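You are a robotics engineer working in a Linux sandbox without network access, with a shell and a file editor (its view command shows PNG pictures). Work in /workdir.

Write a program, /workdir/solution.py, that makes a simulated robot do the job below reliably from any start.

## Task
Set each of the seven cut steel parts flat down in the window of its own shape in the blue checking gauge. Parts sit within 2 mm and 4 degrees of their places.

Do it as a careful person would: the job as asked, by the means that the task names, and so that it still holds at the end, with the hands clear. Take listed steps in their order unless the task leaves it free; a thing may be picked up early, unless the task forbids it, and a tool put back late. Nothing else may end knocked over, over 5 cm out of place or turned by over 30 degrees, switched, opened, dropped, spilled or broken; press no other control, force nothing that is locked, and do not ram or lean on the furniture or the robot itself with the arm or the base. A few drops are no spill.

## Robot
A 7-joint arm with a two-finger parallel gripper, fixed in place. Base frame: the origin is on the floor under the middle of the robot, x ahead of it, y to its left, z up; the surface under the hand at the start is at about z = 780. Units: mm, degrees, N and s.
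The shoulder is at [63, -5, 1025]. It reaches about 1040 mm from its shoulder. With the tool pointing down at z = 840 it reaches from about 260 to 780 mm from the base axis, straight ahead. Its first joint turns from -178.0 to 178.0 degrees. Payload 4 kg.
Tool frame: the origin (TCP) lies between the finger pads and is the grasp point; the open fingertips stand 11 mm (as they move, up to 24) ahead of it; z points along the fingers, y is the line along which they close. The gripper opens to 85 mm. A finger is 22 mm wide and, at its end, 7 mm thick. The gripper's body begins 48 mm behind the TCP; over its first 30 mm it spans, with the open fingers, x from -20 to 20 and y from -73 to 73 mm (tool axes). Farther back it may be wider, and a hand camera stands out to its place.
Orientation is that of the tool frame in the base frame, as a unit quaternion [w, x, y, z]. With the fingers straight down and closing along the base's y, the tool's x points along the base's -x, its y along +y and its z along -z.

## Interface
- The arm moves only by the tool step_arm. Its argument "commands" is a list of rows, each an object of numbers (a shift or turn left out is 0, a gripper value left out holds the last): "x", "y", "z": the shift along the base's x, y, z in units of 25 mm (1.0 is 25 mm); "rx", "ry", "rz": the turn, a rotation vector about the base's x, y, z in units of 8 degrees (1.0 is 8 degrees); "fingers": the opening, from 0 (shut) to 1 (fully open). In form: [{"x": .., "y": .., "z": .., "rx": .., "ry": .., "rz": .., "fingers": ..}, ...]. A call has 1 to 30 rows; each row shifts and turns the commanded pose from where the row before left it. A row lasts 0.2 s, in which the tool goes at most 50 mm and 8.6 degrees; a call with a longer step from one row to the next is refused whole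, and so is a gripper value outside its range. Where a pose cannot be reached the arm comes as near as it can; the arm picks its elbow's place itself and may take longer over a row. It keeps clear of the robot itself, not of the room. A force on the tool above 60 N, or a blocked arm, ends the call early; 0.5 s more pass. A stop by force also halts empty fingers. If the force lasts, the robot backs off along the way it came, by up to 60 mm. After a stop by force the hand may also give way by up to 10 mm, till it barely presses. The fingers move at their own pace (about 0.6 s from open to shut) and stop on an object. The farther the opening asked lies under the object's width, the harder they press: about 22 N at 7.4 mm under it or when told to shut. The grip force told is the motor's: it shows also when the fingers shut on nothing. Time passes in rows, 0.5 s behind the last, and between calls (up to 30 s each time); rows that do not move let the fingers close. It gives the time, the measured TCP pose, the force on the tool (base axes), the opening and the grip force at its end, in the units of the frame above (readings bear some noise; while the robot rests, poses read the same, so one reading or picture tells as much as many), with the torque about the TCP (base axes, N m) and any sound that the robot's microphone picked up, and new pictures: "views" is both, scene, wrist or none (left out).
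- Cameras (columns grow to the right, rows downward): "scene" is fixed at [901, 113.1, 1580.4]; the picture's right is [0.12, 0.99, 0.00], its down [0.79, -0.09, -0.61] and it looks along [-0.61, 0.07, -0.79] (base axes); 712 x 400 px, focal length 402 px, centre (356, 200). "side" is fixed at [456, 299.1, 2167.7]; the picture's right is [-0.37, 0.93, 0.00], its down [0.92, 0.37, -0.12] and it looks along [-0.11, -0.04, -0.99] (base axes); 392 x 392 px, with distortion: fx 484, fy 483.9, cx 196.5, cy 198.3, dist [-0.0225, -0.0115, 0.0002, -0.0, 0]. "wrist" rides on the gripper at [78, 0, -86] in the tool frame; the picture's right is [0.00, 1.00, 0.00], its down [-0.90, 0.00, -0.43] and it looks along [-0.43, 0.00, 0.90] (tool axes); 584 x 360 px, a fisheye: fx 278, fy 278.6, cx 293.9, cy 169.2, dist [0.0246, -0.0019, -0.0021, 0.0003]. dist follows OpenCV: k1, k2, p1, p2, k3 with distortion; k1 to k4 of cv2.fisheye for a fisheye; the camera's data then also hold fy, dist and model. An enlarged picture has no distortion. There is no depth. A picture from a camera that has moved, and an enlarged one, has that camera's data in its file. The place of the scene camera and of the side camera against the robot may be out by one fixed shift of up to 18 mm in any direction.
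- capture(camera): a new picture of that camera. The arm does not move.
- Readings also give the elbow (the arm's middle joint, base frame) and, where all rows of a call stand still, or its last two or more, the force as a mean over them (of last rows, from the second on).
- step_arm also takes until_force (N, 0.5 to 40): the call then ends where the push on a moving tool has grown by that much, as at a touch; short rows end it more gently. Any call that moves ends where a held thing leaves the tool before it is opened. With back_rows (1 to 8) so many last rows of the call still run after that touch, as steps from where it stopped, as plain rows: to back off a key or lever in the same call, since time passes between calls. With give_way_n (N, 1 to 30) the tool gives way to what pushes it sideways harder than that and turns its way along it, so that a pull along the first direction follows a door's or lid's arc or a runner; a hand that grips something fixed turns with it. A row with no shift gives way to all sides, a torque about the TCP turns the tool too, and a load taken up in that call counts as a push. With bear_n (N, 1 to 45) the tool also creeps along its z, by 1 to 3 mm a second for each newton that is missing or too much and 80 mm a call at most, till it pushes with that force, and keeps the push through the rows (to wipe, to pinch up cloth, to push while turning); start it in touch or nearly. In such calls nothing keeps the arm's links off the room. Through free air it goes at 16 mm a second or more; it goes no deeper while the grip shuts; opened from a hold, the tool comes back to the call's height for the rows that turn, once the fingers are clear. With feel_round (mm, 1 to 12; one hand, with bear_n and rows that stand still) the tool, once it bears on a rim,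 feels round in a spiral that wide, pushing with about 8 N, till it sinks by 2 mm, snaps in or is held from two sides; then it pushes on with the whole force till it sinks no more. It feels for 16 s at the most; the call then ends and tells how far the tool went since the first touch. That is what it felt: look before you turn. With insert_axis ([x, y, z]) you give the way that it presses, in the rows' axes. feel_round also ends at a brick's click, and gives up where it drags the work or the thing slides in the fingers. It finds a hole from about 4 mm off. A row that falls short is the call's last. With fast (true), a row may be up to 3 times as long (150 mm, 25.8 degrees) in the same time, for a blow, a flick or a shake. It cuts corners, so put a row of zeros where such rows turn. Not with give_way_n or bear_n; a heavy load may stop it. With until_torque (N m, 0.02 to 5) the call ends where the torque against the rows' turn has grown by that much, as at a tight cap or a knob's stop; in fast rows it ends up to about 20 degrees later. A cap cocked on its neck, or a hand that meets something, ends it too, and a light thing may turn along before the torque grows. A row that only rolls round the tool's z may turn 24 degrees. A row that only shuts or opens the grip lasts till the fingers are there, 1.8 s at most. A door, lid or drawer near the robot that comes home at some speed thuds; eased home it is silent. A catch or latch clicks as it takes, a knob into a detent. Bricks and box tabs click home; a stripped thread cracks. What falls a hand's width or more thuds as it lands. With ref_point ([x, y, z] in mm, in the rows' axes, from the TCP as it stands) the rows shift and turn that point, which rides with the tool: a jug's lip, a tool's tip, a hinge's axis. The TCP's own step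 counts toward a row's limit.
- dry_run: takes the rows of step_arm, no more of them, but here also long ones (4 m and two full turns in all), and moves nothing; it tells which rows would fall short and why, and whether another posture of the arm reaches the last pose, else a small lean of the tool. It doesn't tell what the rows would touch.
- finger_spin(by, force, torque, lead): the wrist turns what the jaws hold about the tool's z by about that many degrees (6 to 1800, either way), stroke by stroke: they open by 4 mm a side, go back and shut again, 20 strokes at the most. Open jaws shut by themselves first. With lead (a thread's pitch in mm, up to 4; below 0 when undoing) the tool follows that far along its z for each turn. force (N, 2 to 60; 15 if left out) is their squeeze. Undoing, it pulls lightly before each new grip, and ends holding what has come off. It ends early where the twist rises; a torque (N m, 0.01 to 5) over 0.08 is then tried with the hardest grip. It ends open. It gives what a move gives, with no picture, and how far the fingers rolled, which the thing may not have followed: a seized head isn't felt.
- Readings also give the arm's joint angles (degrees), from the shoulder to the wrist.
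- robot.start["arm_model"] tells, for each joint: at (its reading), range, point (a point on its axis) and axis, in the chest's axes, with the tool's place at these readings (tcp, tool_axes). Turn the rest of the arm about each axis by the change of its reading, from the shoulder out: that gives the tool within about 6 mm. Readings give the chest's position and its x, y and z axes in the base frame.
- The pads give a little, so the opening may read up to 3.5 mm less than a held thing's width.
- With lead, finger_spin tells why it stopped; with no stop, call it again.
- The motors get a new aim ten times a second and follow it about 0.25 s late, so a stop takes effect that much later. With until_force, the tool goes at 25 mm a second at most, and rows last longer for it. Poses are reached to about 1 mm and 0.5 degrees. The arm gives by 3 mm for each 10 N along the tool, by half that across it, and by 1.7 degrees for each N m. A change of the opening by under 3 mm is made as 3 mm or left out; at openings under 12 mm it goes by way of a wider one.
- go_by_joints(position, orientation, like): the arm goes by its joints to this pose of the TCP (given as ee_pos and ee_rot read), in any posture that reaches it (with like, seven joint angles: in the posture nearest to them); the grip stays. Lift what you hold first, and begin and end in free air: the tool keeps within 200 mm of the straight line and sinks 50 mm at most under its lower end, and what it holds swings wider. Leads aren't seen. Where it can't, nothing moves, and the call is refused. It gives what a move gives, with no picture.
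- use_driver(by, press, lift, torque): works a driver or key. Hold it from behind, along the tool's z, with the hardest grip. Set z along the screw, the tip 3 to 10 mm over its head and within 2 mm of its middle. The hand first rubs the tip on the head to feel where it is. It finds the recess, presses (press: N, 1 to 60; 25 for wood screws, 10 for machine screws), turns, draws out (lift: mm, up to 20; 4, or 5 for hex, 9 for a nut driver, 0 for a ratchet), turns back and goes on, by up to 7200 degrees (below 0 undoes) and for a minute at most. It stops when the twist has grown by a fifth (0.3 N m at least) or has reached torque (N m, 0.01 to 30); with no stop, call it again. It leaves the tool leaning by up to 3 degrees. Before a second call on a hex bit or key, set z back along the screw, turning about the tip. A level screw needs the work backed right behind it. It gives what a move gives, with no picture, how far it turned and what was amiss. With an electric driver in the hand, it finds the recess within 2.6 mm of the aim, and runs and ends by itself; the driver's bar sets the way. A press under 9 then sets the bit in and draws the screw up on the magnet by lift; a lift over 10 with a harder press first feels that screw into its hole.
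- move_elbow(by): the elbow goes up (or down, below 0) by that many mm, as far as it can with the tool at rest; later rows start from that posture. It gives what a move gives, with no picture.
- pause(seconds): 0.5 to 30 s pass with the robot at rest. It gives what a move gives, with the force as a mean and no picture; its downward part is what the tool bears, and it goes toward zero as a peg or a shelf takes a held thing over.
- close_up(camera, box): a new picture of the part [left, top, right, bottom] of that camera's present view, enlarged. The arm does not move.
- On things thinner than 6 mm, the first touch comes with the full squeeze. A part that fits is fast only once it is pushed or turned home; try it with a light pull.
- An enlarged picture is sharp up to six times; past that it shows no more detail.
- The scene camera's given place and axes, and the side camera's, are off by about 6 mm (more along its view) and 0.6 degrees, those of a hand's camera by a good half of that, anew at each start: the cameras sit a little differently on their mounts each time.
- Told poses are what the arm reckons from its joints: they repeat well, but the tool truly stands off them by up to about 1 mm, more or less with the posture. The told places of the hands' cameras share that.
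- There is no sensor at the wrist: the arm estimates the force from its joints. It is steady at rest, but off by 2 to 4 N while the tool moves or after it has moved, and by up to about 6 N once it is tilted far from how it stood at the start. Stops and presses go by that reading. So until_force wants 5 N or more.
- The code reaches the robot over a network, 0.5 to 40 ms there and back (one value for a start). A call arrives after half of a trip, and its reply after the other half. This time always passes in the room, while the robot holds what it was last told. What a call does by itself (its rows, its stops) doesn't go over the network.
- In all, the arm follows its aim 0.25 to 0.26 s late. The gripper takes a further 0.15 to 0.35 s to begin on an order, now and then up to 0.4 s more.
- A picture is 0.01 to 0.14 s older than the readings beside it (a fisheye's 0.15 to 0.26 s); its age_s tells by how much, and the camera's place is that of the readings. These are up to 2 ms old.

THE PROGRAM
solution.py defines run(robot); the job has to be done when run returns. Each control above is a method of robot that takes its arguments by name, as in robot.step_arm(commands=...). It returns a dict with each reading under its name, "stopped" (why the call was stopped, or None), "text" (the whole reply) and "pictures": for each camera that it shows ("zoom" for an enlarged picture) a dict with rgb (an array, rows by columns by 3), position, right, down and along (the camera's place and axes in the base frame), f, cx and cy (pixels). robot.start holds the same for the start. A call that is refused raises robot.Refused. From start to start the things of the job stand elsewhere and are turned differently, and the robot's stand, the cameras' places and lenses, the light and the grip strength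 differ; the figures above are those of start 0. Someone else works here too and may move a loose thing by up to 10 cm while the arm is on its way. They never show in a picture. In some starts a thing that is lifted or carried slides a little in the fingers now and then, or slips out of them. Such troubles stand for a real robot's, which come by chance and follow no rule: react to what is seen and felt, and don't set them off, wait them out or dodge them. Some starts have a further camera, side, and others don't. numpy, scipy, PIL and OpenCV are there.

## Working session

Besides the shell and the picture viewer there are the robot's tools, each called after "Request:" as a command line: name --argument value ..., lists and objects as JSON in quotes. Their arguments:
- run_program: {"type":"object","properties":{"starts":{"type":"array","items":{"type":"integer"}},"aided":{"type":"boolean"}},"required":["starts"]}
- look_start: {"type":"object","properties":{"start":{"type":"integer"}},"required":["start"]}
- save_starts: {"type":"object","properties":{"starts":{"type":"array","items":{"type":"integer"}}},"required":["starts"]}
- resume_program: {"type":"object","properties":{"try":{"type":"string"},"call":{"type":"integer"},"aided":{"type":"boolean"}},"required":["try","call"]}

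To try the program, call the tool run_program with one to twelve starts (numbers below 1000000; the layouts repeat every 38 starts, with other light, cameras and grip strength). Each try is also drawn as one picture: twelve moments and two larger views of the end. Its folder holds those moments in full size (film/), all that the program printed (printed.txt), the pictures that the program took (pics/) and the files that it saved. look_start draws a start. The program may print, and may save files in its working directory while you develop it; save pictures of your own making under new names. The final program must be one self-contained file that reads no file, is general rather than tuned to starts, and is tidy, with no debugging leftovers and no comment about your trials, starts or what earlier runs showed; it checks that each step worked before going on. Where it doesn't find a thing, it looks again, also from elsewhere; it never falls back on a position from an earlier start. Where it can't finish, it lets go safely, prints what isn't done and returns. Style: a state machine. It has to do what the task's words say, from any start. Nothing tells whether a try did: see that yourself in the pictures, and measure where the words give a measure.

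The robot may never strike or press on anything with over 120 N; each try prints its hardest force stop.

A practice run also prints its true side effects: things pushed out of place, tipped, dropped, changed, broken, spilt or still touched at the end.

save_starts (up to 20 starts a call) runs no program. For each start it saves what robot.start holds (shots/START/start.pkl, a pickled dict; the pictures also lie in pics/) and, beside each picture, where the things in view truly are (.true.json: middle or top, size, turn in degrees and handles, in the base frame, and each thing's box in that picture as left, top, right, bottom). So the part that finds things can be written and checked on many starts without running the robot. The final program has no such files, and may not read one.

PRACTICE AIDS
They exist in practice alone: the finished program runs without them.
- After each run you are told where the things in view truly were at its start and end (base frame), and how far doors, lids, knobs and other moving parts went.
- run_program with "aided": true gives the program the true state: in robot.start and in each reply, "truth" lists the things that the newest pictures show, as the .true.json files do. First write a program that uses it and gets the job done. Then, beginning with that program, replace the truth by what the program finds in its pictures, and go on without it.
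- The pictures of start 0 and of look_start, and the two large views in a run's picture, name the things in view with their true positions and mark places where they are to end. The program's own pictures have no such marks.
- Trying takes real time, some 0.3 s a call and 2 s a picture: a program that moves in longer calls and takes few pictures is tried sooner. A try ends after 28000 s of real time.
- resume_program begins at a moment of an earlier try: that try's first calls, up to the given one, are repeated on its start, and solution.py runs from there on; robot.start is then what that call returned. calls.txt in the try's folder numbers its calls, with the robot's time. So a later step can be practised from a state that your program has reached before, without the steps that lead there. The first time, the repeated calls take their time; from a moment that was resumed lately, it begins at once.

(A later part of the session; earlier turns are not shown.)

Request:
run_program --starts '[0]' --aided true

```text
start 0: the program ran to its end; ended at 7 s after 14 calls; force stops 0; side effects: none; picture: runs/004_start0/film.png
truly, at the start (base frame, mm): cut lug middle [559.0, 123.0, 795.0], turned -143.0 degrees; cut gusset middle [112.0, 462.0, 795.0], turned 20.0 degrees; cut angle middle [563.0, 5.0, 795.0], turned 154.0 degrees; cut tee middle [280.0, 496.0, 795.0], turned -50.0 degrees; cut flange middle [632.0, 66.0, 795.0], turned 124.0 degrees; cut link middle [185.0, 402.0, 795.0], turned 132.0 degrees; cut fork middle [190.0, 559.0, 795.0], turned 0.0 degrees; checking gauge middle [406.0, 294.0, 792.0], turned -45.0 degrees; sanding block middle [601.0, 347.0, 795.0], turned -53.0 degrees; wide parts board middle [214.0, 488.0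, 782.0], turned -45.0 degrees
truly, at the end (base frame, mm): cut lug middle [559.0, 123.0, 795.0], turned -143.0 degrees; cut gusset middle [112.0, 462.0, 795.0], turned 20.0 degrees; cut angle middle [563.0, 5.0, 795.0], turned 154.0 degrees; cut tee middle [280.0, 496.0, 795.0], turned -50.0 degrees; cut flange middle [632.0, 66.0, 795.0], turned 124.0 degrees; cut link middle [185.0, 402.0, 795.0], turned 132.0 degrees; cut fork middle [190.0, 559.0, 795.0], turned 0.0 degrees; narrow parts board middle [622.0, 96.0, 782.0], turned -52.0 degrees; marker pen middle [725.0, 216.0, 789.0], turned -33.0 degrees; sanding block middle [601.0, 347.0, 795.0], turned -53.0 degrees; checking gauge middle [406.0, 294.0, 792.0], turned -45.0 degrees; tape measure middle [739.0, 25.0, 813.0], turned 35.0 degrees
truly, parts that move: near right strap turns from 0 (shut) to 50 (open) degrees: -0 at the start, -0 to -0 on the way, -0 at the end; near left strap turns from 0 (shut) to 50 (open) degrees: 0 at the start, 0 to 0 on the way, 0 at the end
ng': array([ 0.0019,  0.0016, -1.    ]), 'f': 1399.0, 'cx': 285.7, 'cy': 527.1, 'age_s': 0.197, 'rgb': (584, 584, 3)}
{'position': array([ 406.5,  292.9, 1100.2]), 'right': array([-7.063e-01,  7.079e-01, -2.000e-04]), 'down': array([0.7079, 0.7063, 0.0026]), 'along': array([ 0.0019,  0.0016, -1.    ]), 'f': 1409.8, 'cx': 286.0, 'cy': 100.6, 'age_s': 0.207, 'rgb': (584, 584, 3)}
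{'position': array([ 406.5,  292.9, 1100.1]), 'right': array([-7.063e-01,  7.080e-01, -2.000e-04]), 'down': array([0.708 , 0.7063, 0.0026]), 'along': array([ 0.002 ,  0.0016, -1.    ]), 'f': 1271.9, 'cx': -120.2, 'cy': 521.2, 'age_s': 0.217, 'rgb': (584, 584, 3)}
{'position': array([ 406.5,  292.9, 1100.1]), 'right': array([-7.062e-01,  7.080e-01, -3.000e-04]), 'down': array([0.708 , 0.7062, 0.0026]), 'along': array([ 0.002 ,  0.0015, -1.    ]), 'f': 1283.5, 'cx': -121.4, 'cy': 105.1, 'age_s': 0.203, 'rgb': (584, 584, 3)}
want [237.73879891 511.73879891 948.85622441] got clock: 3.9
ee_pos: [237.5, 512.0, 949.5]
ee_rot: [-0.202, -0.373, 0.901, -0.086]
wrist_force: [-1.5, 0.0, 0.0]
ft_torque: [0.26, -0.25, 0.05]
width: 85.1
grasp_force: 0.1
joint angles: [59.4, 58.4, -23.3, 37.9, 7.5, 108.6, 149.9]
elbow: [246.9, 304.2, 1247.9]
joints allow a turn about the tool's z of: [350.0, -30.0]
chest position: [-0.1, 0.0, 1024.9]
chest axes: [[1.0, 0.0, 0.0], [0.0, 1.0, 0.0], [0.0, 0.0, 1.0]]
want [608.73879891  88.73879891 948.85622441] got clock: 7.3
ee_pos: [549.5, 154.3, 947.7]
ee_rot: [-0.199, -0.372, 0.903, -0.085]
wrist_force: [-1.9, -0.2, -0.3]
ft_torque: [0.18, -0.34, 0.08]
width: 85.1
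grasp_force: 0.1
joint angles: [2.7, 64.7, -70.4, 50.0, 56.8, 117.3, 175.4]
elbow: [437.8, 8.0, 1209.9]
out of reach, approached as far as the arm can: row 13 (row 13: joint 6, 7 at its end (1 is at the shoulder); short by 14.0 mm and 0.0 degrees)
joints allow a turn about the tool's z of: [360.0, 0.0]
chest position: [-0.1, 0.0, 1024.9]
chest axes: [[1.0, -0.0001, 0.0], [0.0001, 1.0, 0.0], [0.0, 0.0, 1.0]]
{'position': array([ 525.4,  129.6, 1059. ]), 'right': array([-0.7047,  0.7095, -0.0032]), 'down': array([0.7094, 0.7047, 0.0095]), 'along': array([ 0.0089,  0.0044, -0.9999]), 'f': 136.1, 'cx': 291.8, 'cy': 291.8, 'age_s': 0.206, 'rgb': (584, 584, 3)}
{'position': array([ 901. ,  113.1, 1580.4]), 'right': array([0.1171, 0.9931, 0.    ]), 'down': array([ 0.7851, -0.0926, -0.6124]), 'along': array([-0.6082,  0.0717, -0.7905]), 'f': 1149.0, 'cx': 216.0, 'cy': 57.1, 'age_s': 0.024, 'rgb': (400, 712, 3)}
```

```bash
cd /workdir; ls -R runs/004_start0 | head -70; cat runs/004_start0/printed.txt | cut -c1-1500; cat runs/004_start0/calls.txt | cut -c1-200
```

```text
runs/004_start0:
calls.txt
film
film.png
out.pkl
pics
printed.txt
solution.py

runs/004_start0/film:
00_0s.png
01_0s.png
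02_2s.png
03_2s.png
04_2s.png
05_4s.png
06_4s.png
07_7s.png
08_7s.png
09_7s.png
10_7s.png
11_7s.png

runs/004_start0/pics:
000_scene.json
000_scene.png
000_side.json
000_side.png
000_wrist.json
000_wrist.png
001_scene.json
001_scene.png
001_wrist.json
001_wrist.png
002_zoom.json
002_zoom.png
003_zoom.json
003_zoom.png
004_zoom.json
004_zoom.png
005_zoom.json
005_zoom.png
006_zoom.json
006_zoom.png
007_zoom.json
007_zoom.png
008_zoom.json
008_zoom.png
009_scene.json
009_scene.png
009_wrist.json
009_wrist.png
010_zoom.json
010_zoom.png
011_scene.json
011_scene.png
011_wrist.json
011_wrist.png
012_zoom.json
012_zoom.png
013_zoom.json
013_zoom.png
014_zoom.json
014_zoom.png
[{'name': 'cut lug', 'centre': [559.0, 123.0, 795.0], 'size': [46.0, 61.0, 20.0], 'yaw': -143.0, 'tilt': 0, 'foot_top_z': [785.0, 805.0]}, {'name': 'cut gusset', 'centre': [112.0, 462.0, 795.0], 'size': [60.0, 60.0, 20.0], 'yaw': 20.0, 'tilt': 0, 'foot_top_z': [785.0, 805.0]}, {'name': 'cut angle', 'centre': [563.0, 5.0, 795.0], 'size': [46.0, 68.0, 20.0], 'yaw': 154.0, 'tilt': 0, 'foot_top_z': [785.0, 805.0]}, {'name': 'cut tee', 'centre': [280.0, 496.0, 795.0], 'size': [50.0, 64.0, 20.0], 'yaw': -50.0, 'tilt': 0, 'foot_top_z': [785.0, 805.0]}, {'name': 'cut flange', 'centre': [632.0, 66.0, 795.0], 'size': [42.0, 76.0, 20.0], 'yaw': 124.0, 'tilt': 0, 'foot_top_z': [785.0, 805.0]}, {'name': 'cut link', 'centre': [185.0, 402.0, 795.0], 'size': [36.0, 76.0, 20.0], 'yaw': 132.0, 'tilt': 0, 'foot_top_z': [785.0, 805.0]}, {'name': 'cut fork', 'centre': [190.0, 559.0, 795.0], 'size': [46.0, 64.0, 20.0], 'yaw': 0.0, 'tilt': 0, 'foot_top_z': [785.0, 805.0]}, {'name': 'checking gauge', 'centre': [406.0, 294.0, 792.0], 'size': [300.0, 200.0, 24.0], 'yaw': -45.0, 'tilt': 0, 'foot_top_z': [780.0, 804.0]}, {'name': 'sanding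 block', 'centre': [601.0, 347.0, 795.0], 'size': [110.0, 62.0, 30.0], 'yaw': -53.0, 'tilt': 0, 'foot_top_z': [780.0, 810.0]}, {'name': 'wide parts board', 'centre': [214.0, 488.0, 782.0], 'size': [170.0, 210.0, 5.0], 'yaw': -45.0, 'tilt': 0, 'foot_top_z': [780.0, 785.0]}]
want [429.73879891 317.73879891 988.85622441] got clock: 1.9
ee_pos: [429.9, 317.3, 989.6]
ee_rot: [-0.202, -0.373, 0.902, -0.085]
wrist_force: [-1.7, 1.0, 0.0]
ft_torque: [-0.19, -0.37, 0.26]
width: 85.1
grasp_force: 0.0
joint angles: [33.7, 48.7, -20.4, 50.1, 13.4, 108.6, 175.4]
elbow: [325.0, 170.1, 1304.1]
joints allow a turn about the tool's z of: [360.0, 0.0]
chest position: [-0.2, 0.0, 1024.9]
chest axes: [[1.0, 0.0, 0.0001], [0.0, 1.0, 0.0], [-0.0001, 0.0, 1.0]]
1.3582403659820557 1.67 times; it has an f, cx and cy of its own {'position': array([ 406.5,  292.8, 1100.7]), 'right': array([-7.065e-01,  7.077e-01,  1.000e-04]), 'down': array([0.7077, 0.7065, 0.0029]), 'along': array([ 0.002 ,  0.0022, -1.    ]), 'f': 464.0, 'cx': 301.0, 'cy': 290.0, 'age_s': 0.19, 'rgb': (584, 584, 3)}
{'position': array([ 406.4,  292.8, 1100.6]), 'right': array([-7.065e-01,  7.077e-01,  1.000e-04]), 'down': array([0.7077, 0.7065, 0.0028]), 'along': array([ 0.0019,  0.0021, -1.    ]), 'f': 1278.3, 'cx': 693.9, 'cy': 521.7, 'age_s': 0.2, 'rgb': (584, 584, 3)}
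{'position': array([ 406.4,  292.9, 1100.4]), 'right': array([-7.065e-01,  7.077e-01,  1.000e-04]), 'down': array([0.7077, 0.7065, 0.0027]), 'along': array([ 0.0019,  0.002 , -1.    ]), 'f': 1290.0, 'cx': 694.9, 'cy': 104.4, 'age_s': 0.22, 'rgb': (584, 584, 3)}
{'position': array([ 406.5,  292.9, 1100.3]), 'right': array([-7.063e-01,  7.079e-01, -2.000e-04]), 'down': array([0.7079, 0.7063, 0.0025]), 'along': array([ 0.0019,  0.0016, -1.    ]), 'f': 1399.0, 'cx': 285.7, 'cy': 527.1, 'age_s': 0.197, 'rgb': (584, 584, 3)}
{'position': array([ 406.5,  292.9, 1100.2]), 'right': array([-7.063e-01,  7.079e-01, -2.000e-04]), 'down': array([0.7079, 0.7063, 0.0026]), 'along': array([ 0.0019,  0.0016, -1.    ]), 'f': 1409.8, 'cx': 286.0, 'cy': 100.6, 'age_s': 0.207, 'rgb': (584, 584, 3)}
{'position': array([ 406.5,  292.9, 1100.1]), 'right': array([-7.063e-01,  7.080e-01, -2.000e-04]), 'down': array([0.708 , 0.7063, 0.0026]), 'along': array([ 0.002 ,  0.0016, -1.    ]), 'f': 1271.9, 'cx': -120.2, 'cy': 521.2, 'age_s': 0.217, 'rgb': (584, 584, 3)}
{'position': array([ 406.5,  292.9, 1100.1]), 'right': array([-7.062e-01,  7.080e-01, -3.000e-04]), 'down': array([0.708 , 0.7062, 0.0026]), 'along': array([ 0.002 ,  0.0015, -1.    ]), 'f': 1283.5, 'cx': -121.4, 'cy': 105.1, 'age_s': 0.203, 'rgb': (584, 584, 3)}
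want [237.73879891 511.73879891 948.85622441] got clock: 3.9
ee_pos: [237.5, 512.0, 949.5]
ee_rot: [-0.202, -0.373, 0.901, -0.086]
wrist_force: [-1.5, 0.0, 0.0]
ft_torque: [0.26, -0.25, 0.05]
width: 85.1
grasp_force: 0.1
joint angles: [59.4, 58.4, -23.3, 37.9, 7.5, 108.6, 149.9]
elbow: [246.9, 304.2, 1247.9]
joints allow a turn about the tool's z of: [350.0, -30.0]
chest position: [-0.1, 0.0, 1024.9]
chest axes: [[1.0, 0.0, 0.0], [0.0, 1.0, 0.0], [0.0, 0.0, 1.0]]
want [608.73879891  88.73879891 948.85622441] got clock: 7.3
ee_pos: [549.5, 154.3, 947.7]
ee_rot: [-0.199, -0.372, 0.903, -0.085]
wrist_force: [-1.9, -0.2, -0.3]
ft_torque: [0.18, -0.34, 0.08]
width: 85.1
grasp_force: 0.1
joint angles: [2.7, 64.7, -70.4, 50.0, 56.8, 117.3, 175.4]
elbow: [437.8, 8.0, 1209.9]
out of reach, approached as far as the arm can: row 13 (row 13: joint 6, 7 at its end (1 is at the shoulder); short by 14.0 mm and 0.0 degrees)
joints allow a turn about the tool's z of: [360.0, 0.0]
chest position: [-0.1, 0.0, 1024.9]
chest axes: [[1.0, -0.0001, 0.0], [0.0001, 1.0, 0.0], [0.0, 0.0, 1.0]]
{'position': array([ 525.4,  129.6, 1059. ]), 'right': array([-0.7047,  0.7095, -0.0032]), 'down': array([0.7094, 0.7047, 0.0095]), 'along': array([ 0.0089,  0.0044, -0.9999]), 'f': 136.1, 'cx': 291.8, 'cy': 291.8, 'age_s': 0.206, 'rgb': (584, 584, 3)}
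{'position': array([ 901. ,  113.1, 1580.4]), 'right': array([0.1171, 0.9931, 0.    ]), 'down': array([ 0.7851, -0.0926, -0.6124]), 'along': array([-0.6082,  0.0717, -0.7905]), 'f': 1149.0, 'cx': 216.0, 'cy': 57.1, 'age_s': 0.024, 'rgb': (400, 712, 3)}
1 1.9 s step_arm
2 1.9 s close_up
3 2.0 s close_up
4 2.0 s close_up
5 2.0 s close_up
6 2.0 s close_up
7 2.0 s close_up
8 2.0 s close_up
9 3.9 s step_arm
10 4.0 s close_up
11 7.3 s step_arm
12 7.4 s close_up
13 7.4 s close_up
14 7.4 s close_up
```

View /workdir/runs/004_start0/film.png

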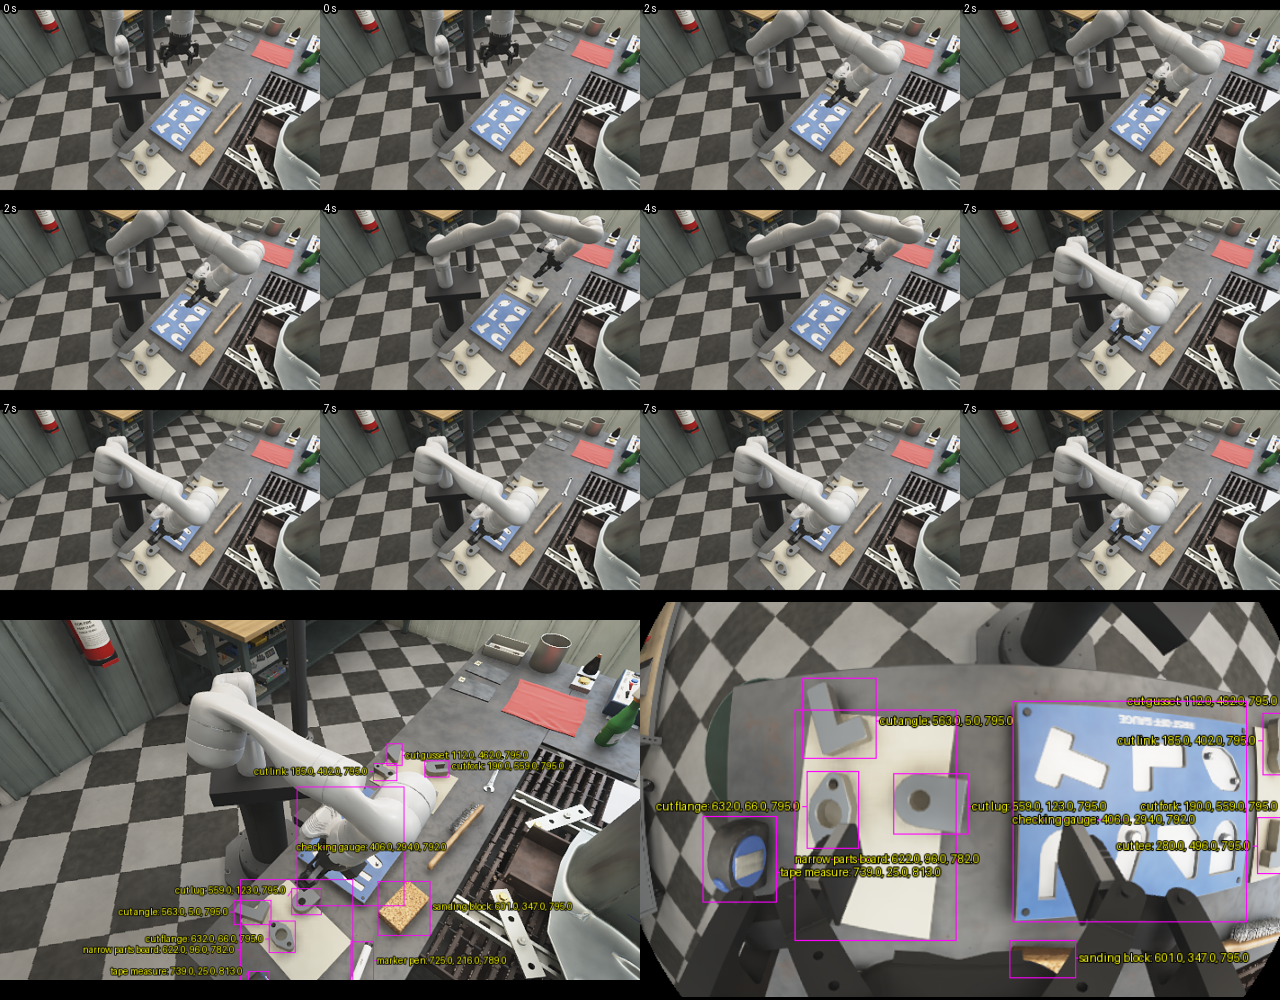

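```bash
cd /workdir; cat > mont.py <<'E'
import sys, cv2, numpy as np
def mont(files,out,cols=3,labels=True):
    ims=[cv2.imread(f) if isinstance(f,str) else f for f in files]
    h=max(i.shape[0] for i in ims); w=max(i.shape[1] for i in ims)
    rows=(len(ims)+cols-1)//cols
    S=np.zeros((rows*h,cols*w,3),np.uint8)
    for k,im in enumerate(ims):
        im=im.copy()
        if labels and isinstance(files[k],str): cv2.putText(im,files[k].split('/')[-1][:-4],(5,15),0,0.5,(0,255,255),1)
        S[(k//cols)*h:(k//cols)*h+im.shape[0],(k%cols)*w:(k%cols)*w+im.shape[1]]=im
    cv2.imwrite(out,S)
if __name__=='__main__':
    mont(sys.argv[3:],sys.argv[1],int(sys.argv[2]))
E
P=runs/004_start0/pics; python3 mont.py v/a.png 3 $P/003_zoom.png $P/005_zoom.png $P/007_zoom.png $P/004_zoom.png $P/006_zoom.png $P/008_zoom.png $P/002_zoom.png $P/010_zoom.png $P/012_zoom.png
```

```text
(no output)
```

View /workdir/v/a.png

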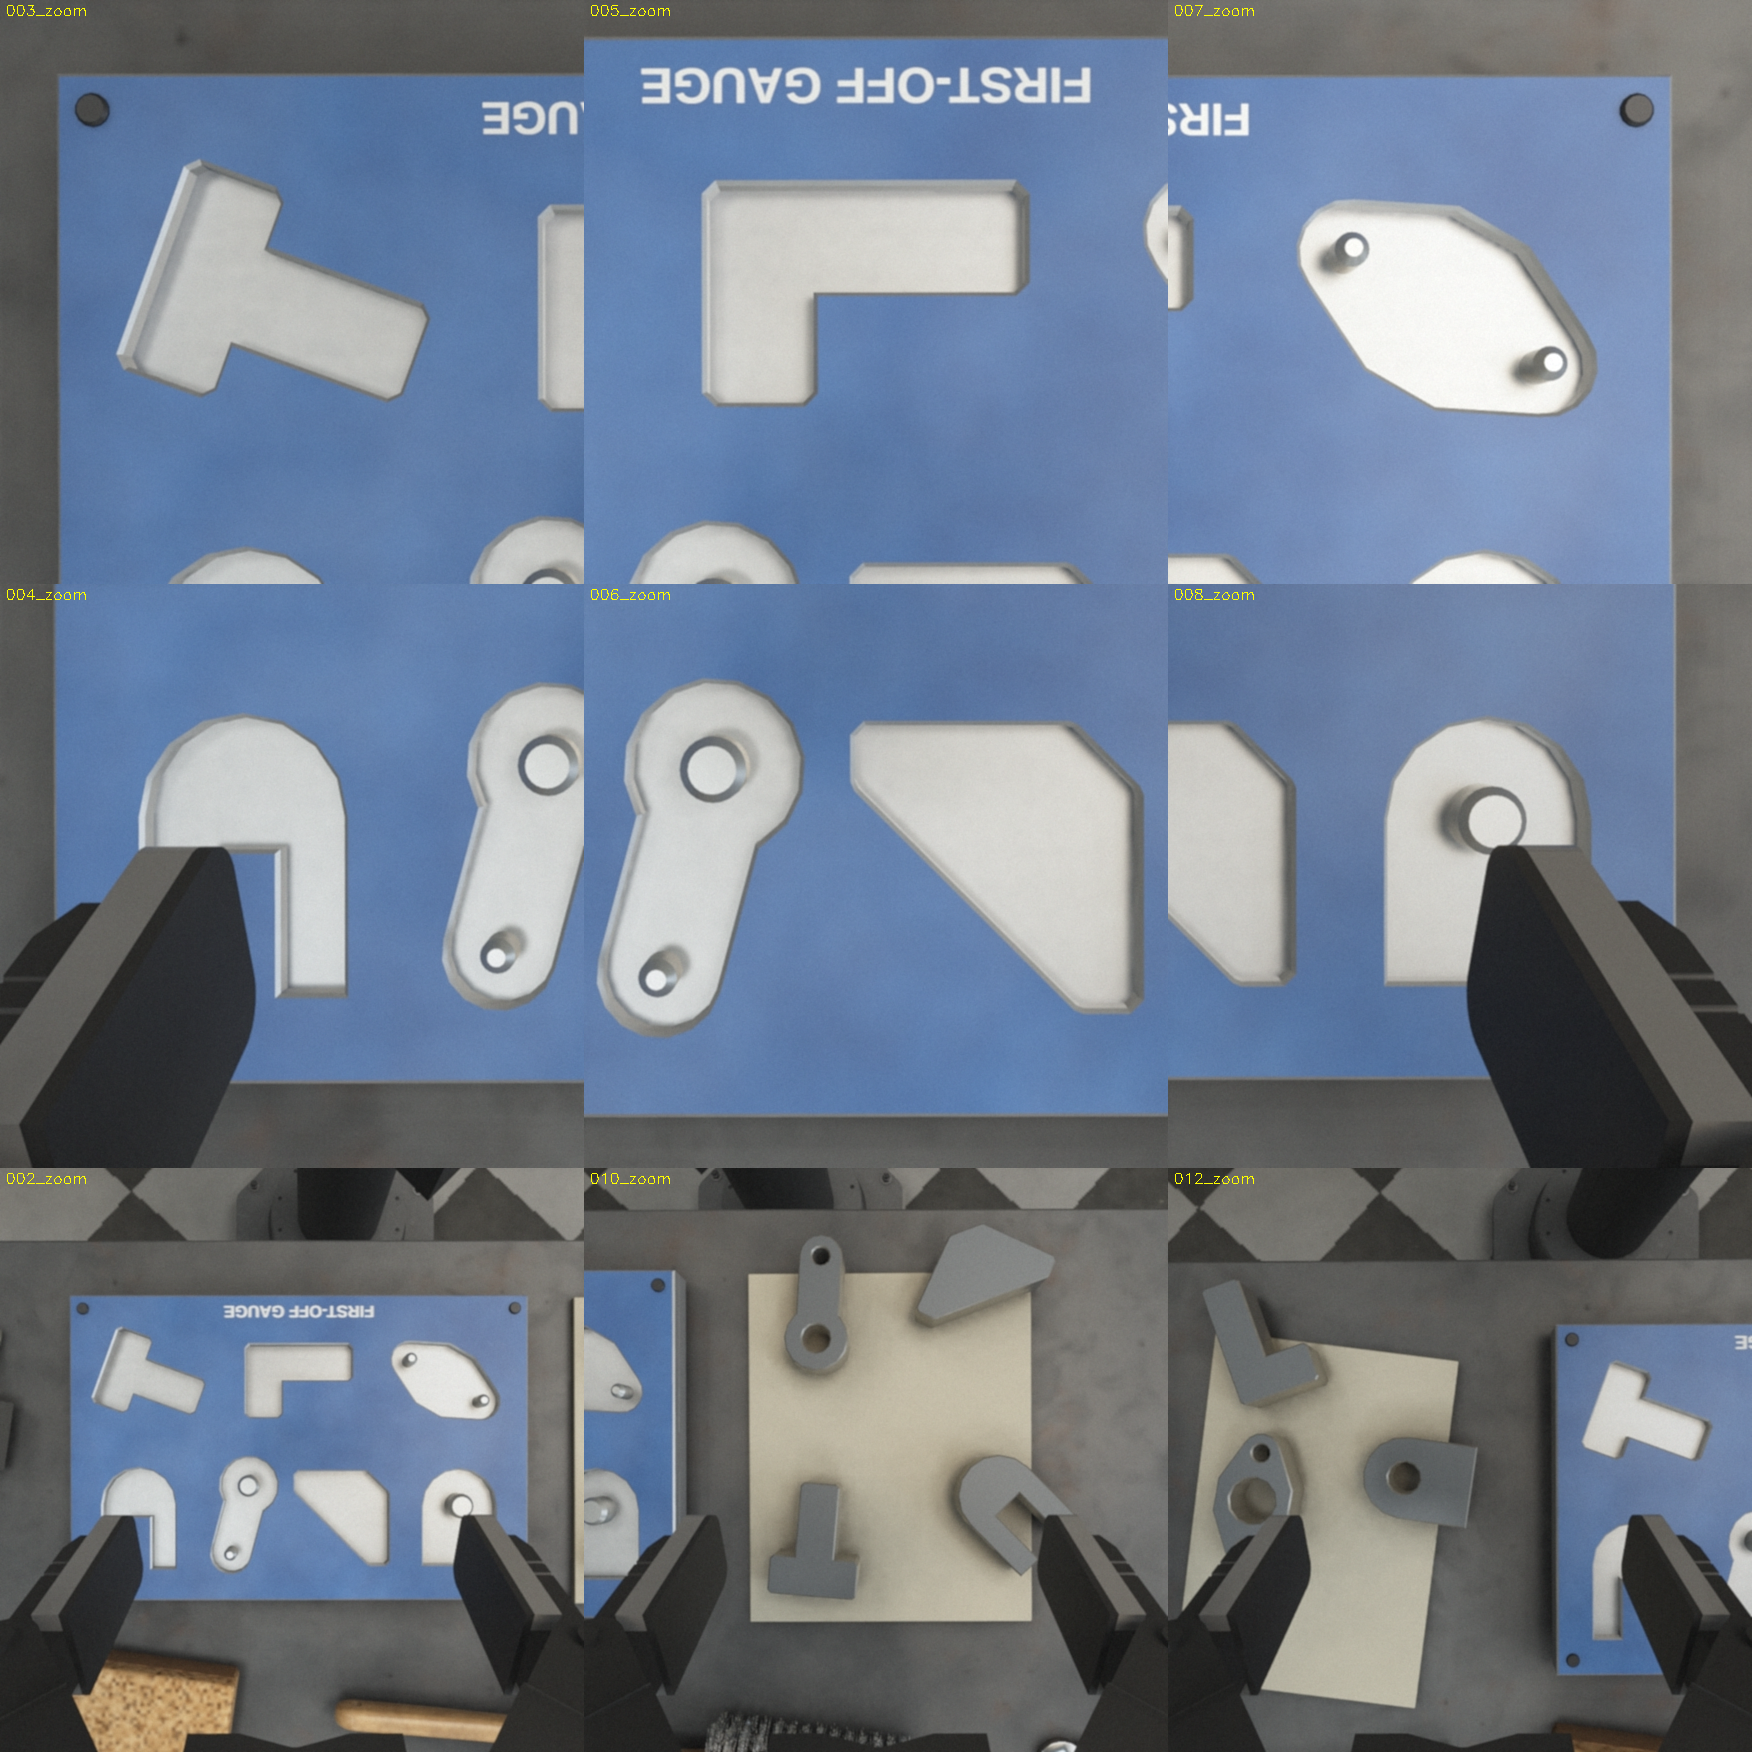

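```bash
cd /workdir; cat > explore_common.py <<'E'
import numpy as np, pickle, time, cv2
from scipy.spatial.transform import Rotation as Rot
def q2R(q): return Rot.from_quat([q[1],q[2],q[3],q[0]]).as_matrix()
def R2q(R):
    q=Rot.from_matrix(R).as_quat(); return [q[3],q[0],q[1],q[2]]
def Rax(ax,a): return Rot.from_euler(ax,a,degrees=True).as_matrix()
def down(a,pitch=0): return Rax('z',a)@np.diag([1.,-1,-1])@Rax('y',pitch)
CAM=np.array([78,0,-86.])
class Arm:
    def __init__(s,robot):
        s.robot=robot; st=robot.start; s.p=np.array(st['ee_pos']); s.R=q2R(st['ee_rot']); s.out=[]; s.last=st
    def rows(s,p,R,step=40):
        d=np.array(p)-s.p; rv=Rot.from_matrix(R@s.R.T).as_rotvec(degrees=True)
        n=int(max(1,np.ceil(np.linalg.norm(d)/step),np.ceil(np.linalg.norm(rv)/8)))
        return [dict(x=d[0]/n/25,y=d[1]/n/25,z=d[2]/n/25,rx=rv[0]/n/8,ry=rv[1]/n/8,rz=rv[2]/n/8) for _ in range(n)]
    def move(s,p,R,step=40,settle=2,fingers=None,**kw):
        rows=s.rows(p,R,step)+[{} for _ in range(settle)]
        if fingers is not None: rows[0]['fingers']=fingers
        r=s.robot.step_arm(commands=rows,**kw)
        s.p=np.array(p,float);s.R=R; s.last=r
        e=np.array(r['ee_pos'])-s.p
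        print('move',np.round(p,1),'err',e.round(1),'j',r['joint angles'],'F',r['wrist_force'],'w',r['width'],r['grasp_force'],r['stopped'])
        if np.linalg.norm(e)>3 or r['stopped']:
            print(r['text']); s.p=np.array(r['ee_pos']); s.R=q2R(r['ee_rot'])
        return r
    def home(s,p,R):
        az=np.degrees(np.arctan2(p[1],p[0]-60))
        r=s.robot.go_by_joints(position=list(map(float,p)),orientation=list(map(float,R2q(R))),like=[az,20,0,80,0,70,0])
        print(r['text']); s.p=np.array(p,float); s.R=R; s.last=r
    def zoom(s,tag,box):
        r=s.robot.close_up(camera='wrist',box=[float(b) for b in box])
        z=r['pictures']['zoom']
        s.out.append(dict(tag=tag,pic=z,box=box,ee_pos=s.last['ee_pos'],ee_rot=s.last['ee_rot'],joints=s.last['joint angles'],width=s.last['width'],truth=r.get('truth'),keys=list(r.keys())))
        return z
    def save(s): pickle.dump(s.out,open('out.pkl','wb'))
E
cat explore_common.py > solution.py; cat >> solution.py <<'E'
def run(robot):
    A=Arm(robot)
    T={t['name']:t for t in robot.start['truth']}
    G=np.array(T['checking gauge']['centre']); G[2]=798
    R=down(45,25.4)
    A.home(G+[0,0,350]-R@CAM,R)
    r=robot.dry_run(commands=[dict(x=20,y=0,z=-5)]); print(r)
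    r=robot.dry_run(commands=[dict(x=2,y=0,z=-5),dict(rz=10),dict(rz=10),dict(rz=10)]); print(r)
    r=robot.dry_run(commands=[dict(x=2,y=0,z=-5)]); print(r)
    A.move(A.p,A.R)
    A.zoom('gauge',[294-130,169-160,294+130,169+100])
    Rg=Rax('z',-45)
    win={'tee':(100,-48),'angle':(0,-48),'flange':(-96,-48),'fork':(105,42),'link':(36,42),'gusset':(-30,42),'lug':(-104,42)}
    def look(tag,P,yaw,pitch,dist,half):
        R=down(yaw,pitch)
        along=R@np.array([-0.4292,0,0.9032])
        A.move(P-along*dist-R@CAM,R)
        h=278*np.arctan(half/dist)
        A.zoom(tag,[294-h,169-h,294+h,169+h])
    for n,w in win.items():
        P=G+Rg@[w[0],w[1],0]
        look('win_'+n,P,45,25.4,200,55)
        look('win_'+n,P,45,-10,200,55)
    for yaw in (45,-45,135):
        look('gauge',G,yaw,25.4,330,170)
        look('gauge',G,yaw,0,330,170)
    for n in ['gusset','fork','link','tee','lug','flange','angle']:
        P=np.array(T['cut '+n]['centre']); P[2]=805
        az=np.degrees(np.arctan2(P[1],P[0]-60))
        look('part_'+n,P,az,25.4,180,50)
        look('part_'+n,P,az-70,0,180,50)
        look('part_'+n,P,az+70,0,180,50)
    A.save()
E
```

```text
(no output)
```

Request:
run_program --starts '[0]' --aided true

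```text
start 0: the program ran to its end; ended at 128 s after 88 calls; force stops 0; side effects: none; picture: runs/005_start0/film.png
truly, at the start (base frame, mm): cut lug middle [559.0, 123.0, 795.0], turned -143.0 degrees; cut gusset middle [112.0, 462.0, 795.0], turned 20.0 degrees; cut angle middle [563.0, 5.0, 795.0], turned 154.0 degrees; cut tee middle [280.0, 496.0, 795.0], turned -50.0 degrees; cut flange middle [632.0, 66.0, 795.0], turned 124.0 degrees; cut link middle [185.0, 402.0, 795.0], turned 132.0 degrees; cut fork middle [190.0, 559.0, 795.0], turned 0.0 degrees; checking gauge middle [406.0, 294.0, 792.0], turned -45.0 degrees; sanding block middle [601.0, 347.0, 795.0], turned -53.0 degrees; wide parts board middle [214.0, 488.0, 782.0], turned -45.0 degrees
truly, at the end (base frame, mm): cut lug middle [559.0, 123.0, 795.0], turned -143.0 degrees; cut gusset middle [112.0, 462.0, 795.0], turned 20.0 degrees; cut angle middle [563.0, 5.0, 795.0], turned 154.0 degrees; cut tee middle [280.0, 496.0, 795.0], turned -50.0 degrees; cut flange middle [632.0, 66.0, 795.0], turned 124.0 degrees; cut link middle [185.0, 402.0, 795.0], turned 132.0 degrees; cut fork middle [190.0, 559.0, 795.0], turned 0.0 degrees; narrow parts board middle [622.0, 96.0, 782.0], turned -52.0 degrees; tape measure middle [739.0, 25.0, 813.0], turned 35.0 degrees; marker pen middle [725.0, 216.0, 789.0], turned -33.0 degrees; checking gauge middle [406.0, 294.0, 792.0], turned -45.0 degrees; sanding block middle [601.0, 347.0, 795.0], turned -53.0 degrees
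truly, parts that move: near right strap turns from 0 (shut) to 50 (open) degrees: -0 at the start, -0 to -0 on the way, -0 at the end; near left strap turns from 0 (shut) to 50 (open) degrees: 0 at the start, 0 to 0 on the way, 0 at the end
[111.3 461.8 881.6] err [-0.6 -0.3  1.1] j [95.0, 31.3, 16.7, 97.5, -10.4, 52.7, -60.8] F [-1.5, -0.1, 1.3] w 85.1 0.1 None
move [112.7 461.7 881.6] err [0.2 0.2 1.3] j [69.1, 33.0, -21.4, 96.4, 14.2, 53.1, 57.7] F [-1.0, 0.3, -0.7] w 85.1 0.1 None
move [182.4 526.4 873.9] err [0.5 0.3 1.5] j [77.9, 28.8, 1.5, 110.7, -2.9, 15.0, 2.8] F [-0.2, 0.5, 1.6] w 85.1 0.1 None
move [189.3 558.9 881.6] err [0.1 0.1 0.9] j [90.4, 45.3, 26.1, 72.6, -19.7, 66.7, -56.2] F [-1.8, -1.0, -0.6] w 85.1 0.2 None
move [190.6 558.6 881.6] err [0.7 0.7 1.2] j [72.4, 44.2, -8.3, 71.8, 6.6, 64.3, 65.5] F [-0.9, 1.1, 0.2] w 85.1 0.1 None
move [175.  370.  873.9] err [0.2 0.5 0.8] j [74.7, 14.7, 2.7, 137.2, -17.5, 2.9, 17.5] F [0.3, 0.8, 0.3] w 85.1 0.1 None
move [184.3 402.  881.6] err [0.1 0.9 1.6] j [94.4, 28.2, 30.5, 106.1, -17.9, 50.5, -52.7] F [-1.1, -0.9, 0.4] w 85.1 0.2 None
move [185.6 401.5 881.6] err [0.8 1.  1.7] j [67.7, 26.5, -6.4, 105.4, 3.7, 48.1, 66.8] F [-0.8, 0.0, 0.2] w 85.1 0.0 None
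move [266.4 465.4 873.9] err [-0.2  0.3  1.1] j [73.1, 25.9, 9.3, 116.8, -19.1, 12.6, 18.3] F [-1.4, 0.1, 0.3] w 85.1 0.1 None
move [279.3 496.1 881.6] err [0.3 1.  1.4] j [88.6, 44.4, 41.3, 80.7, -30.2, 66.2, -47.2] F [-2.5, -0.8, -0.1] w 85.1 0.1 None
move [280.5 495.5 881.6] err [1.1 1.8 1.7] j [69.1, 39.9, 5.9, 79.6, -4.5, 60.6, 73.8] F [-0.5, -0.7, 0.7] w 85.1 0.0 None
move [526.5 115.  873.9] err [1.1 0.9 0.9] j [30.2, 24.0, 21.4, 122.1, -44.1, 13.0, 42.7] F [-2.2, 0.6, 0.2] w 85.1 0.0 None
move [558.6 123.6 881.6] err [0.6 1.9 1.1] j [46.0, 46.7, 57.9, 87.8, -41.2, 68.7, -36.9] F [-1.7, -1.7, 1.2] w 85.1 0.2 None
move [558.9 122.3 881.6] err [1.1 1.6 2. ] j [27.3, 37.4, 22.3, 87.0, -15.5, 58.5, 82.6] F [-0.1, -0.2, 0.9] w 85.1 0.0 None
move [598.7  62.2 873.9] err [-0.   1.   1.7] j [29.4, 31.4, 32.1, 111.0, -48.6, 22.4, 44.3] F [-1.7, 0.5, 0.1] w 85.1 0.1 None
move [631.7  66.7 881.6] err [0.4 1.1 1.6] j [34.1, 54.4, 59.6, 72.5, -45.5, 77.6, -40.2] F [-0.6, -0.3, 0.4] w 85.1 0.1 None
move [631.8  65.3 881.6] err [0.4 1.1 1.8] j [21.0, 45.6, 28.1, 72.4, -21.2, 67.0, 84.8] F [-1.1, -0.1, 1.3] w 85.1 0.1 None
move [529.5   4.7 873.9] err [0.7 0.6 1.6] j [25.9, 24.4, 33.5, 124.1, -58.3, 17.0, 56.6] F [-1.5, 1.0, 1.2] w 85.1 0.1 None
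move [562.7   5.7 881.6] err [0.4 0.3 1.5] j [36.8, 50.2, 67.6, 90.1, -47.8, 73.1, -31.1] F [-2.0, -1.2, 0.7] w 85.1 0.1 None
move [562.8   4.3 881.6] err [0.1 0.2 2.1] j [21.2, 38.0, 34.2, 89.7, -23.7, 59.7, 90.2] F [-1.4, -0.5, 0.4] w 85.1 0.0 None
```

```bash
cd /workdir; head -c 5000 runs/005_start0/printed.txt; cat runs/005_start0/calls.txt | head -12; P=runs/005_start0/pics; ls $P | grep zoom.png | wc -l; python3 mont.py v/a.png 4 $(ls $P/*zoom.png | sed -n 22,33p); python3 mont.py v/b.png 3 $(ls $P/*zoom.png | sed -n 34,42p)
```

```text
clock: 7.1
ee_pos: [382.1, 269.9, 1037.3]
ee_rot: [-0.083, 0.901, 0.375, 0.203]
wrist_force: [-0.2, 0.3, 0.1]
ft_torque: [0.0, -0.09, -0.02]
width: 85.1
grasp_force: 0.0
joint angles: [20.3, 0.7, -17.3, 113.5, -4.5, 40.7, 10.5]
elbow: [65.0, -3.9, 1446.1]
chest position: [-0.1, 0.0, 1024.9]
chest axes: [[1.0, 0.0, 0.0], [0.0, 1.0, 0.0], [0.0, 0.0, 1.0]]
{'stopped': None, 'text': 'would fall short: row 1 (row 1: joint 4 at its end (1 is at the shoulder); short by 36.0 mm and 0.0 degrees; no clear posture reaches the last pose from here; it does with the tool turned by [21.0, -21.0, 0.0] degrees about the base axes)', 'would fall short': 'row 1 (row 1: joint 4 at its end (1 is at the shoulder); short by 36.0 mm and 0.0 degrees; no clear posture reaches the last pose from here; it does with the tool turned by [21.0, -21.0, 0.0] degrees about the base axes)', 'truth': [{'name': 'cut lug', 'centre': [559.0, 123.0, 795.0], 'size': [46.0, 61.0, 20.0], 'yaw': -143.0, 'tilt': 0, 'foot_top_z': [785.0, 805.0]}, {'name': 'cut gusset', 'centre': [112.0, 462.0, 795.0], 'size': [60.0, 60.0, 20.0], 'yaw': 20.0, 'tilt': 0, 'foot_top_z': [785.0, 805.0]}, {'name': 'cut angle', 'centre': [563.0, 5.0, 795.0], 'size': [46.0, 68.0, 20.0], 'yaw': 154.0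, 'tilt': 0, 'foot_top_z': [785.0, 805.0]}, {'name': 'cut tee', 'centre': [280.0, 496.0, 795.0], 'size': [50.0, 64.0, 20.0], 'yaw': -50.0, 'tilt': 0, 'foot_top_z': [785.0, 805.0]}, {'name': 'cut flange', 'centre': [632.0, 66.0, 795.0], 'size': [42.0, 76.0, 20.0], 'yaw': 124.0, 'tilt': 0, 'foot_top_z': [785.0, 805.0]}, {'name': 'cut link', 'centre': [185.0, 402.0, 795.0], 'size': [36.0, 76.0, 20.0], 'yaw': 132.0, 'tilt': 0, 'foot_top_z': [785.0, 805.0]}, {'name': 'cut fork', 'centre': [190.0, 559.0, 795.0], 'size': [46.0, 64.0, 20.0], 'yaw': 0.0, 'tilt': 0, 'foot_top_z': [785.0, 805.0]}, {'name': 'checking gauge', 'centre': [406.0, 294.0, 792.0], 'size': [300.0, 200.0, 24.0], 'yaw': -45.0, 'tilt': 0, 'foot_top_z': [780.0, 804.0]}, {'name': 'sanding block', 'centre': [601.0, 347.0, 795.0], 'size': [110.0, 62.0, 30.0], 'yaw': -53.0, 'tilt': 0, 'foot_top_z': [780.0, 810.0]}, {'name': 'wide parts board', 'centre': [214.0, 488.0, 782.0], 'size': [170.0, 210.0, 5.0], 'yaw': -45.0, 'tilt': 0, 'foot_top_z': [780.0, 785.0]}, {'name': 'wire brush', 'centre': [420.0, 535.0, 794.0], 'size': [266.0, 30.0, 40.0], 'yaw': 128.0, 'tilt': 83, 'foot_top_z': [777.0, 812.0], 'handles': [[476.0, 482.0, 796.0]]}, {'name': 'narrow parts board', 'centre': [622.0, 96.0, 782.0], 'size': [146.0, 210.0, 5.0], 'yaw': -52.0, 'tilt': 0, 'foot_top_z': [780.0, 785.0]}, {'name': 'marker pen', 'centre': [725.0, 216.0, 789.0], 'size': [135.0, 20.0, 18.0], 'yaw': -33.0, 'tilt': 0, 'foot_top_z': [780.0, 798.0]}], 'pictures': {}}
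{'stopped': None, 'text': 'would fall short: row 4 (row 4: joint 6, 7 at its end (1 is at the shoulder); short by 2.0 mm and 18.0 degrees; another posture of the arm reaches the last pose)', 'would fall short': 'row 4 (row 4: joint 6, 7 at its end (1 is at the shoulder); short by 2.0 mm and 18.0 degrees; another posture of the arm reaches the last pose)', 'truth': [{'name': 'cut lug', 'centre': [559.0, 123.0, 795.0], 'size': [46.0, 61.0, 20.0], 'yaw': -143.0, 'tilt': 0, 'foot_top_z': [785.0, 805.0]}, {'name': 'cut gusset', 'centre': [112.0, 462.0, 795.0], 'size': [60.0, 60.0, 20.0], 'yaw': 20.0, 'tilt': 0, 'foot_top_z': [785.0, 805.0]}, {'name': 'cut angle', 'centre': [563.0, 5.0, 795.0], 'size': [46.0, 68.0, 20.0], 'yaw': 154.0, 'tilt': 0, 'foot_top_z': [785.0, 805.0]}, {'name': 'cut tee', 'centre': [280.0, 496.0, 795.0], 'size': [50.0, 64.0, 20.0], 'yaw': -50.0, 'tilt': 0, 'foot_top_z': [785.0, 805.0]}, {'name': 'cut flange', 'centre': [632.0, 66.0, 795.0], 'size': [42.0, 76.0, 20.0], 'yaw': 124.0, 'tilt': 0, 'foot_top_z': [785.0, 805.0]}, {'name': 'cut link', 'centre': [185.0, 402.0, 795.0], 'size': [36.0, 76.0, 20.0], 'yaw': 132.0, 'tilt': 0, 'foot_top_z': [785.0, 805.0]}, {'name': 'cut fork', 'centre': [190.0, 559.0, 795.0], 'size': [46.0, 64.0, 20.0], 'yaw': 0.0, 'tilt': 0, 'foot_top_z': [785.0, 805.0]}, {'name': 'checking gauge', 'centre': [406.0, 294.0, 792.0], 'size': [300.0, 200.0, 24.0], 'yaw': -45.0, 'tilt': 0, 'foot_top_z': [780.0, 804.0]}, {'name': 'sanding block', 'centre': [601.0, 347.0, 795.0], 'size': [110.0, 62.0, 30.0], 'yaw': -53.0, 'tilt': 0, 'foot_top_z': [780.0, 810.0]}, {'name': 'wide parts board', 'centre': [214.0, 488.0, 782.0], 'size': [170.0, 210.0, 5.0], 'yaw': -45.0, 'tilt': 0, 'foot_top_z': [780.0, 785.0]}, {'name': 'wire brush', 'centre':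 [420.0, 535.0, 794.0], 'size': [266.0, 30.0, 40.0], 'yaw': 128.0, 'tilt': 83, 'foot_top_z': [777.0, 812.0], 'handles': [[476.0, 482.0, 796.0]]}, {'name': 'narrow parts board', 'centre': [622.0, 96.0, 782.0], 'size': [146.0, 210.0, 5.0], 'yaw': -52.0, 'tilt': 0, 'foot_top_z': [780.0, 785.0]}, {'name': 'marker pen', 'centre': [725.0, 216.0, 789.0], 'size': [135.0, 20.0, 18.0], 'yaw': -33.0, 'tilt': 0, 'foot_top_z': [780.0, 798.0]}], 1 7.1 s go_by_joints
2 7.1 s dry_run
3 7.1 s dry_run
4 7.1 s dry_run
5 8.2 s step_arm
6 8.2 s close_up
7 10.1 s step_arm
8 10.1 s close_up
9 12.2 s step_arm
10 12.2 s close_up
11 14.2 s step_arm
12 14.2 s close_up
42
```

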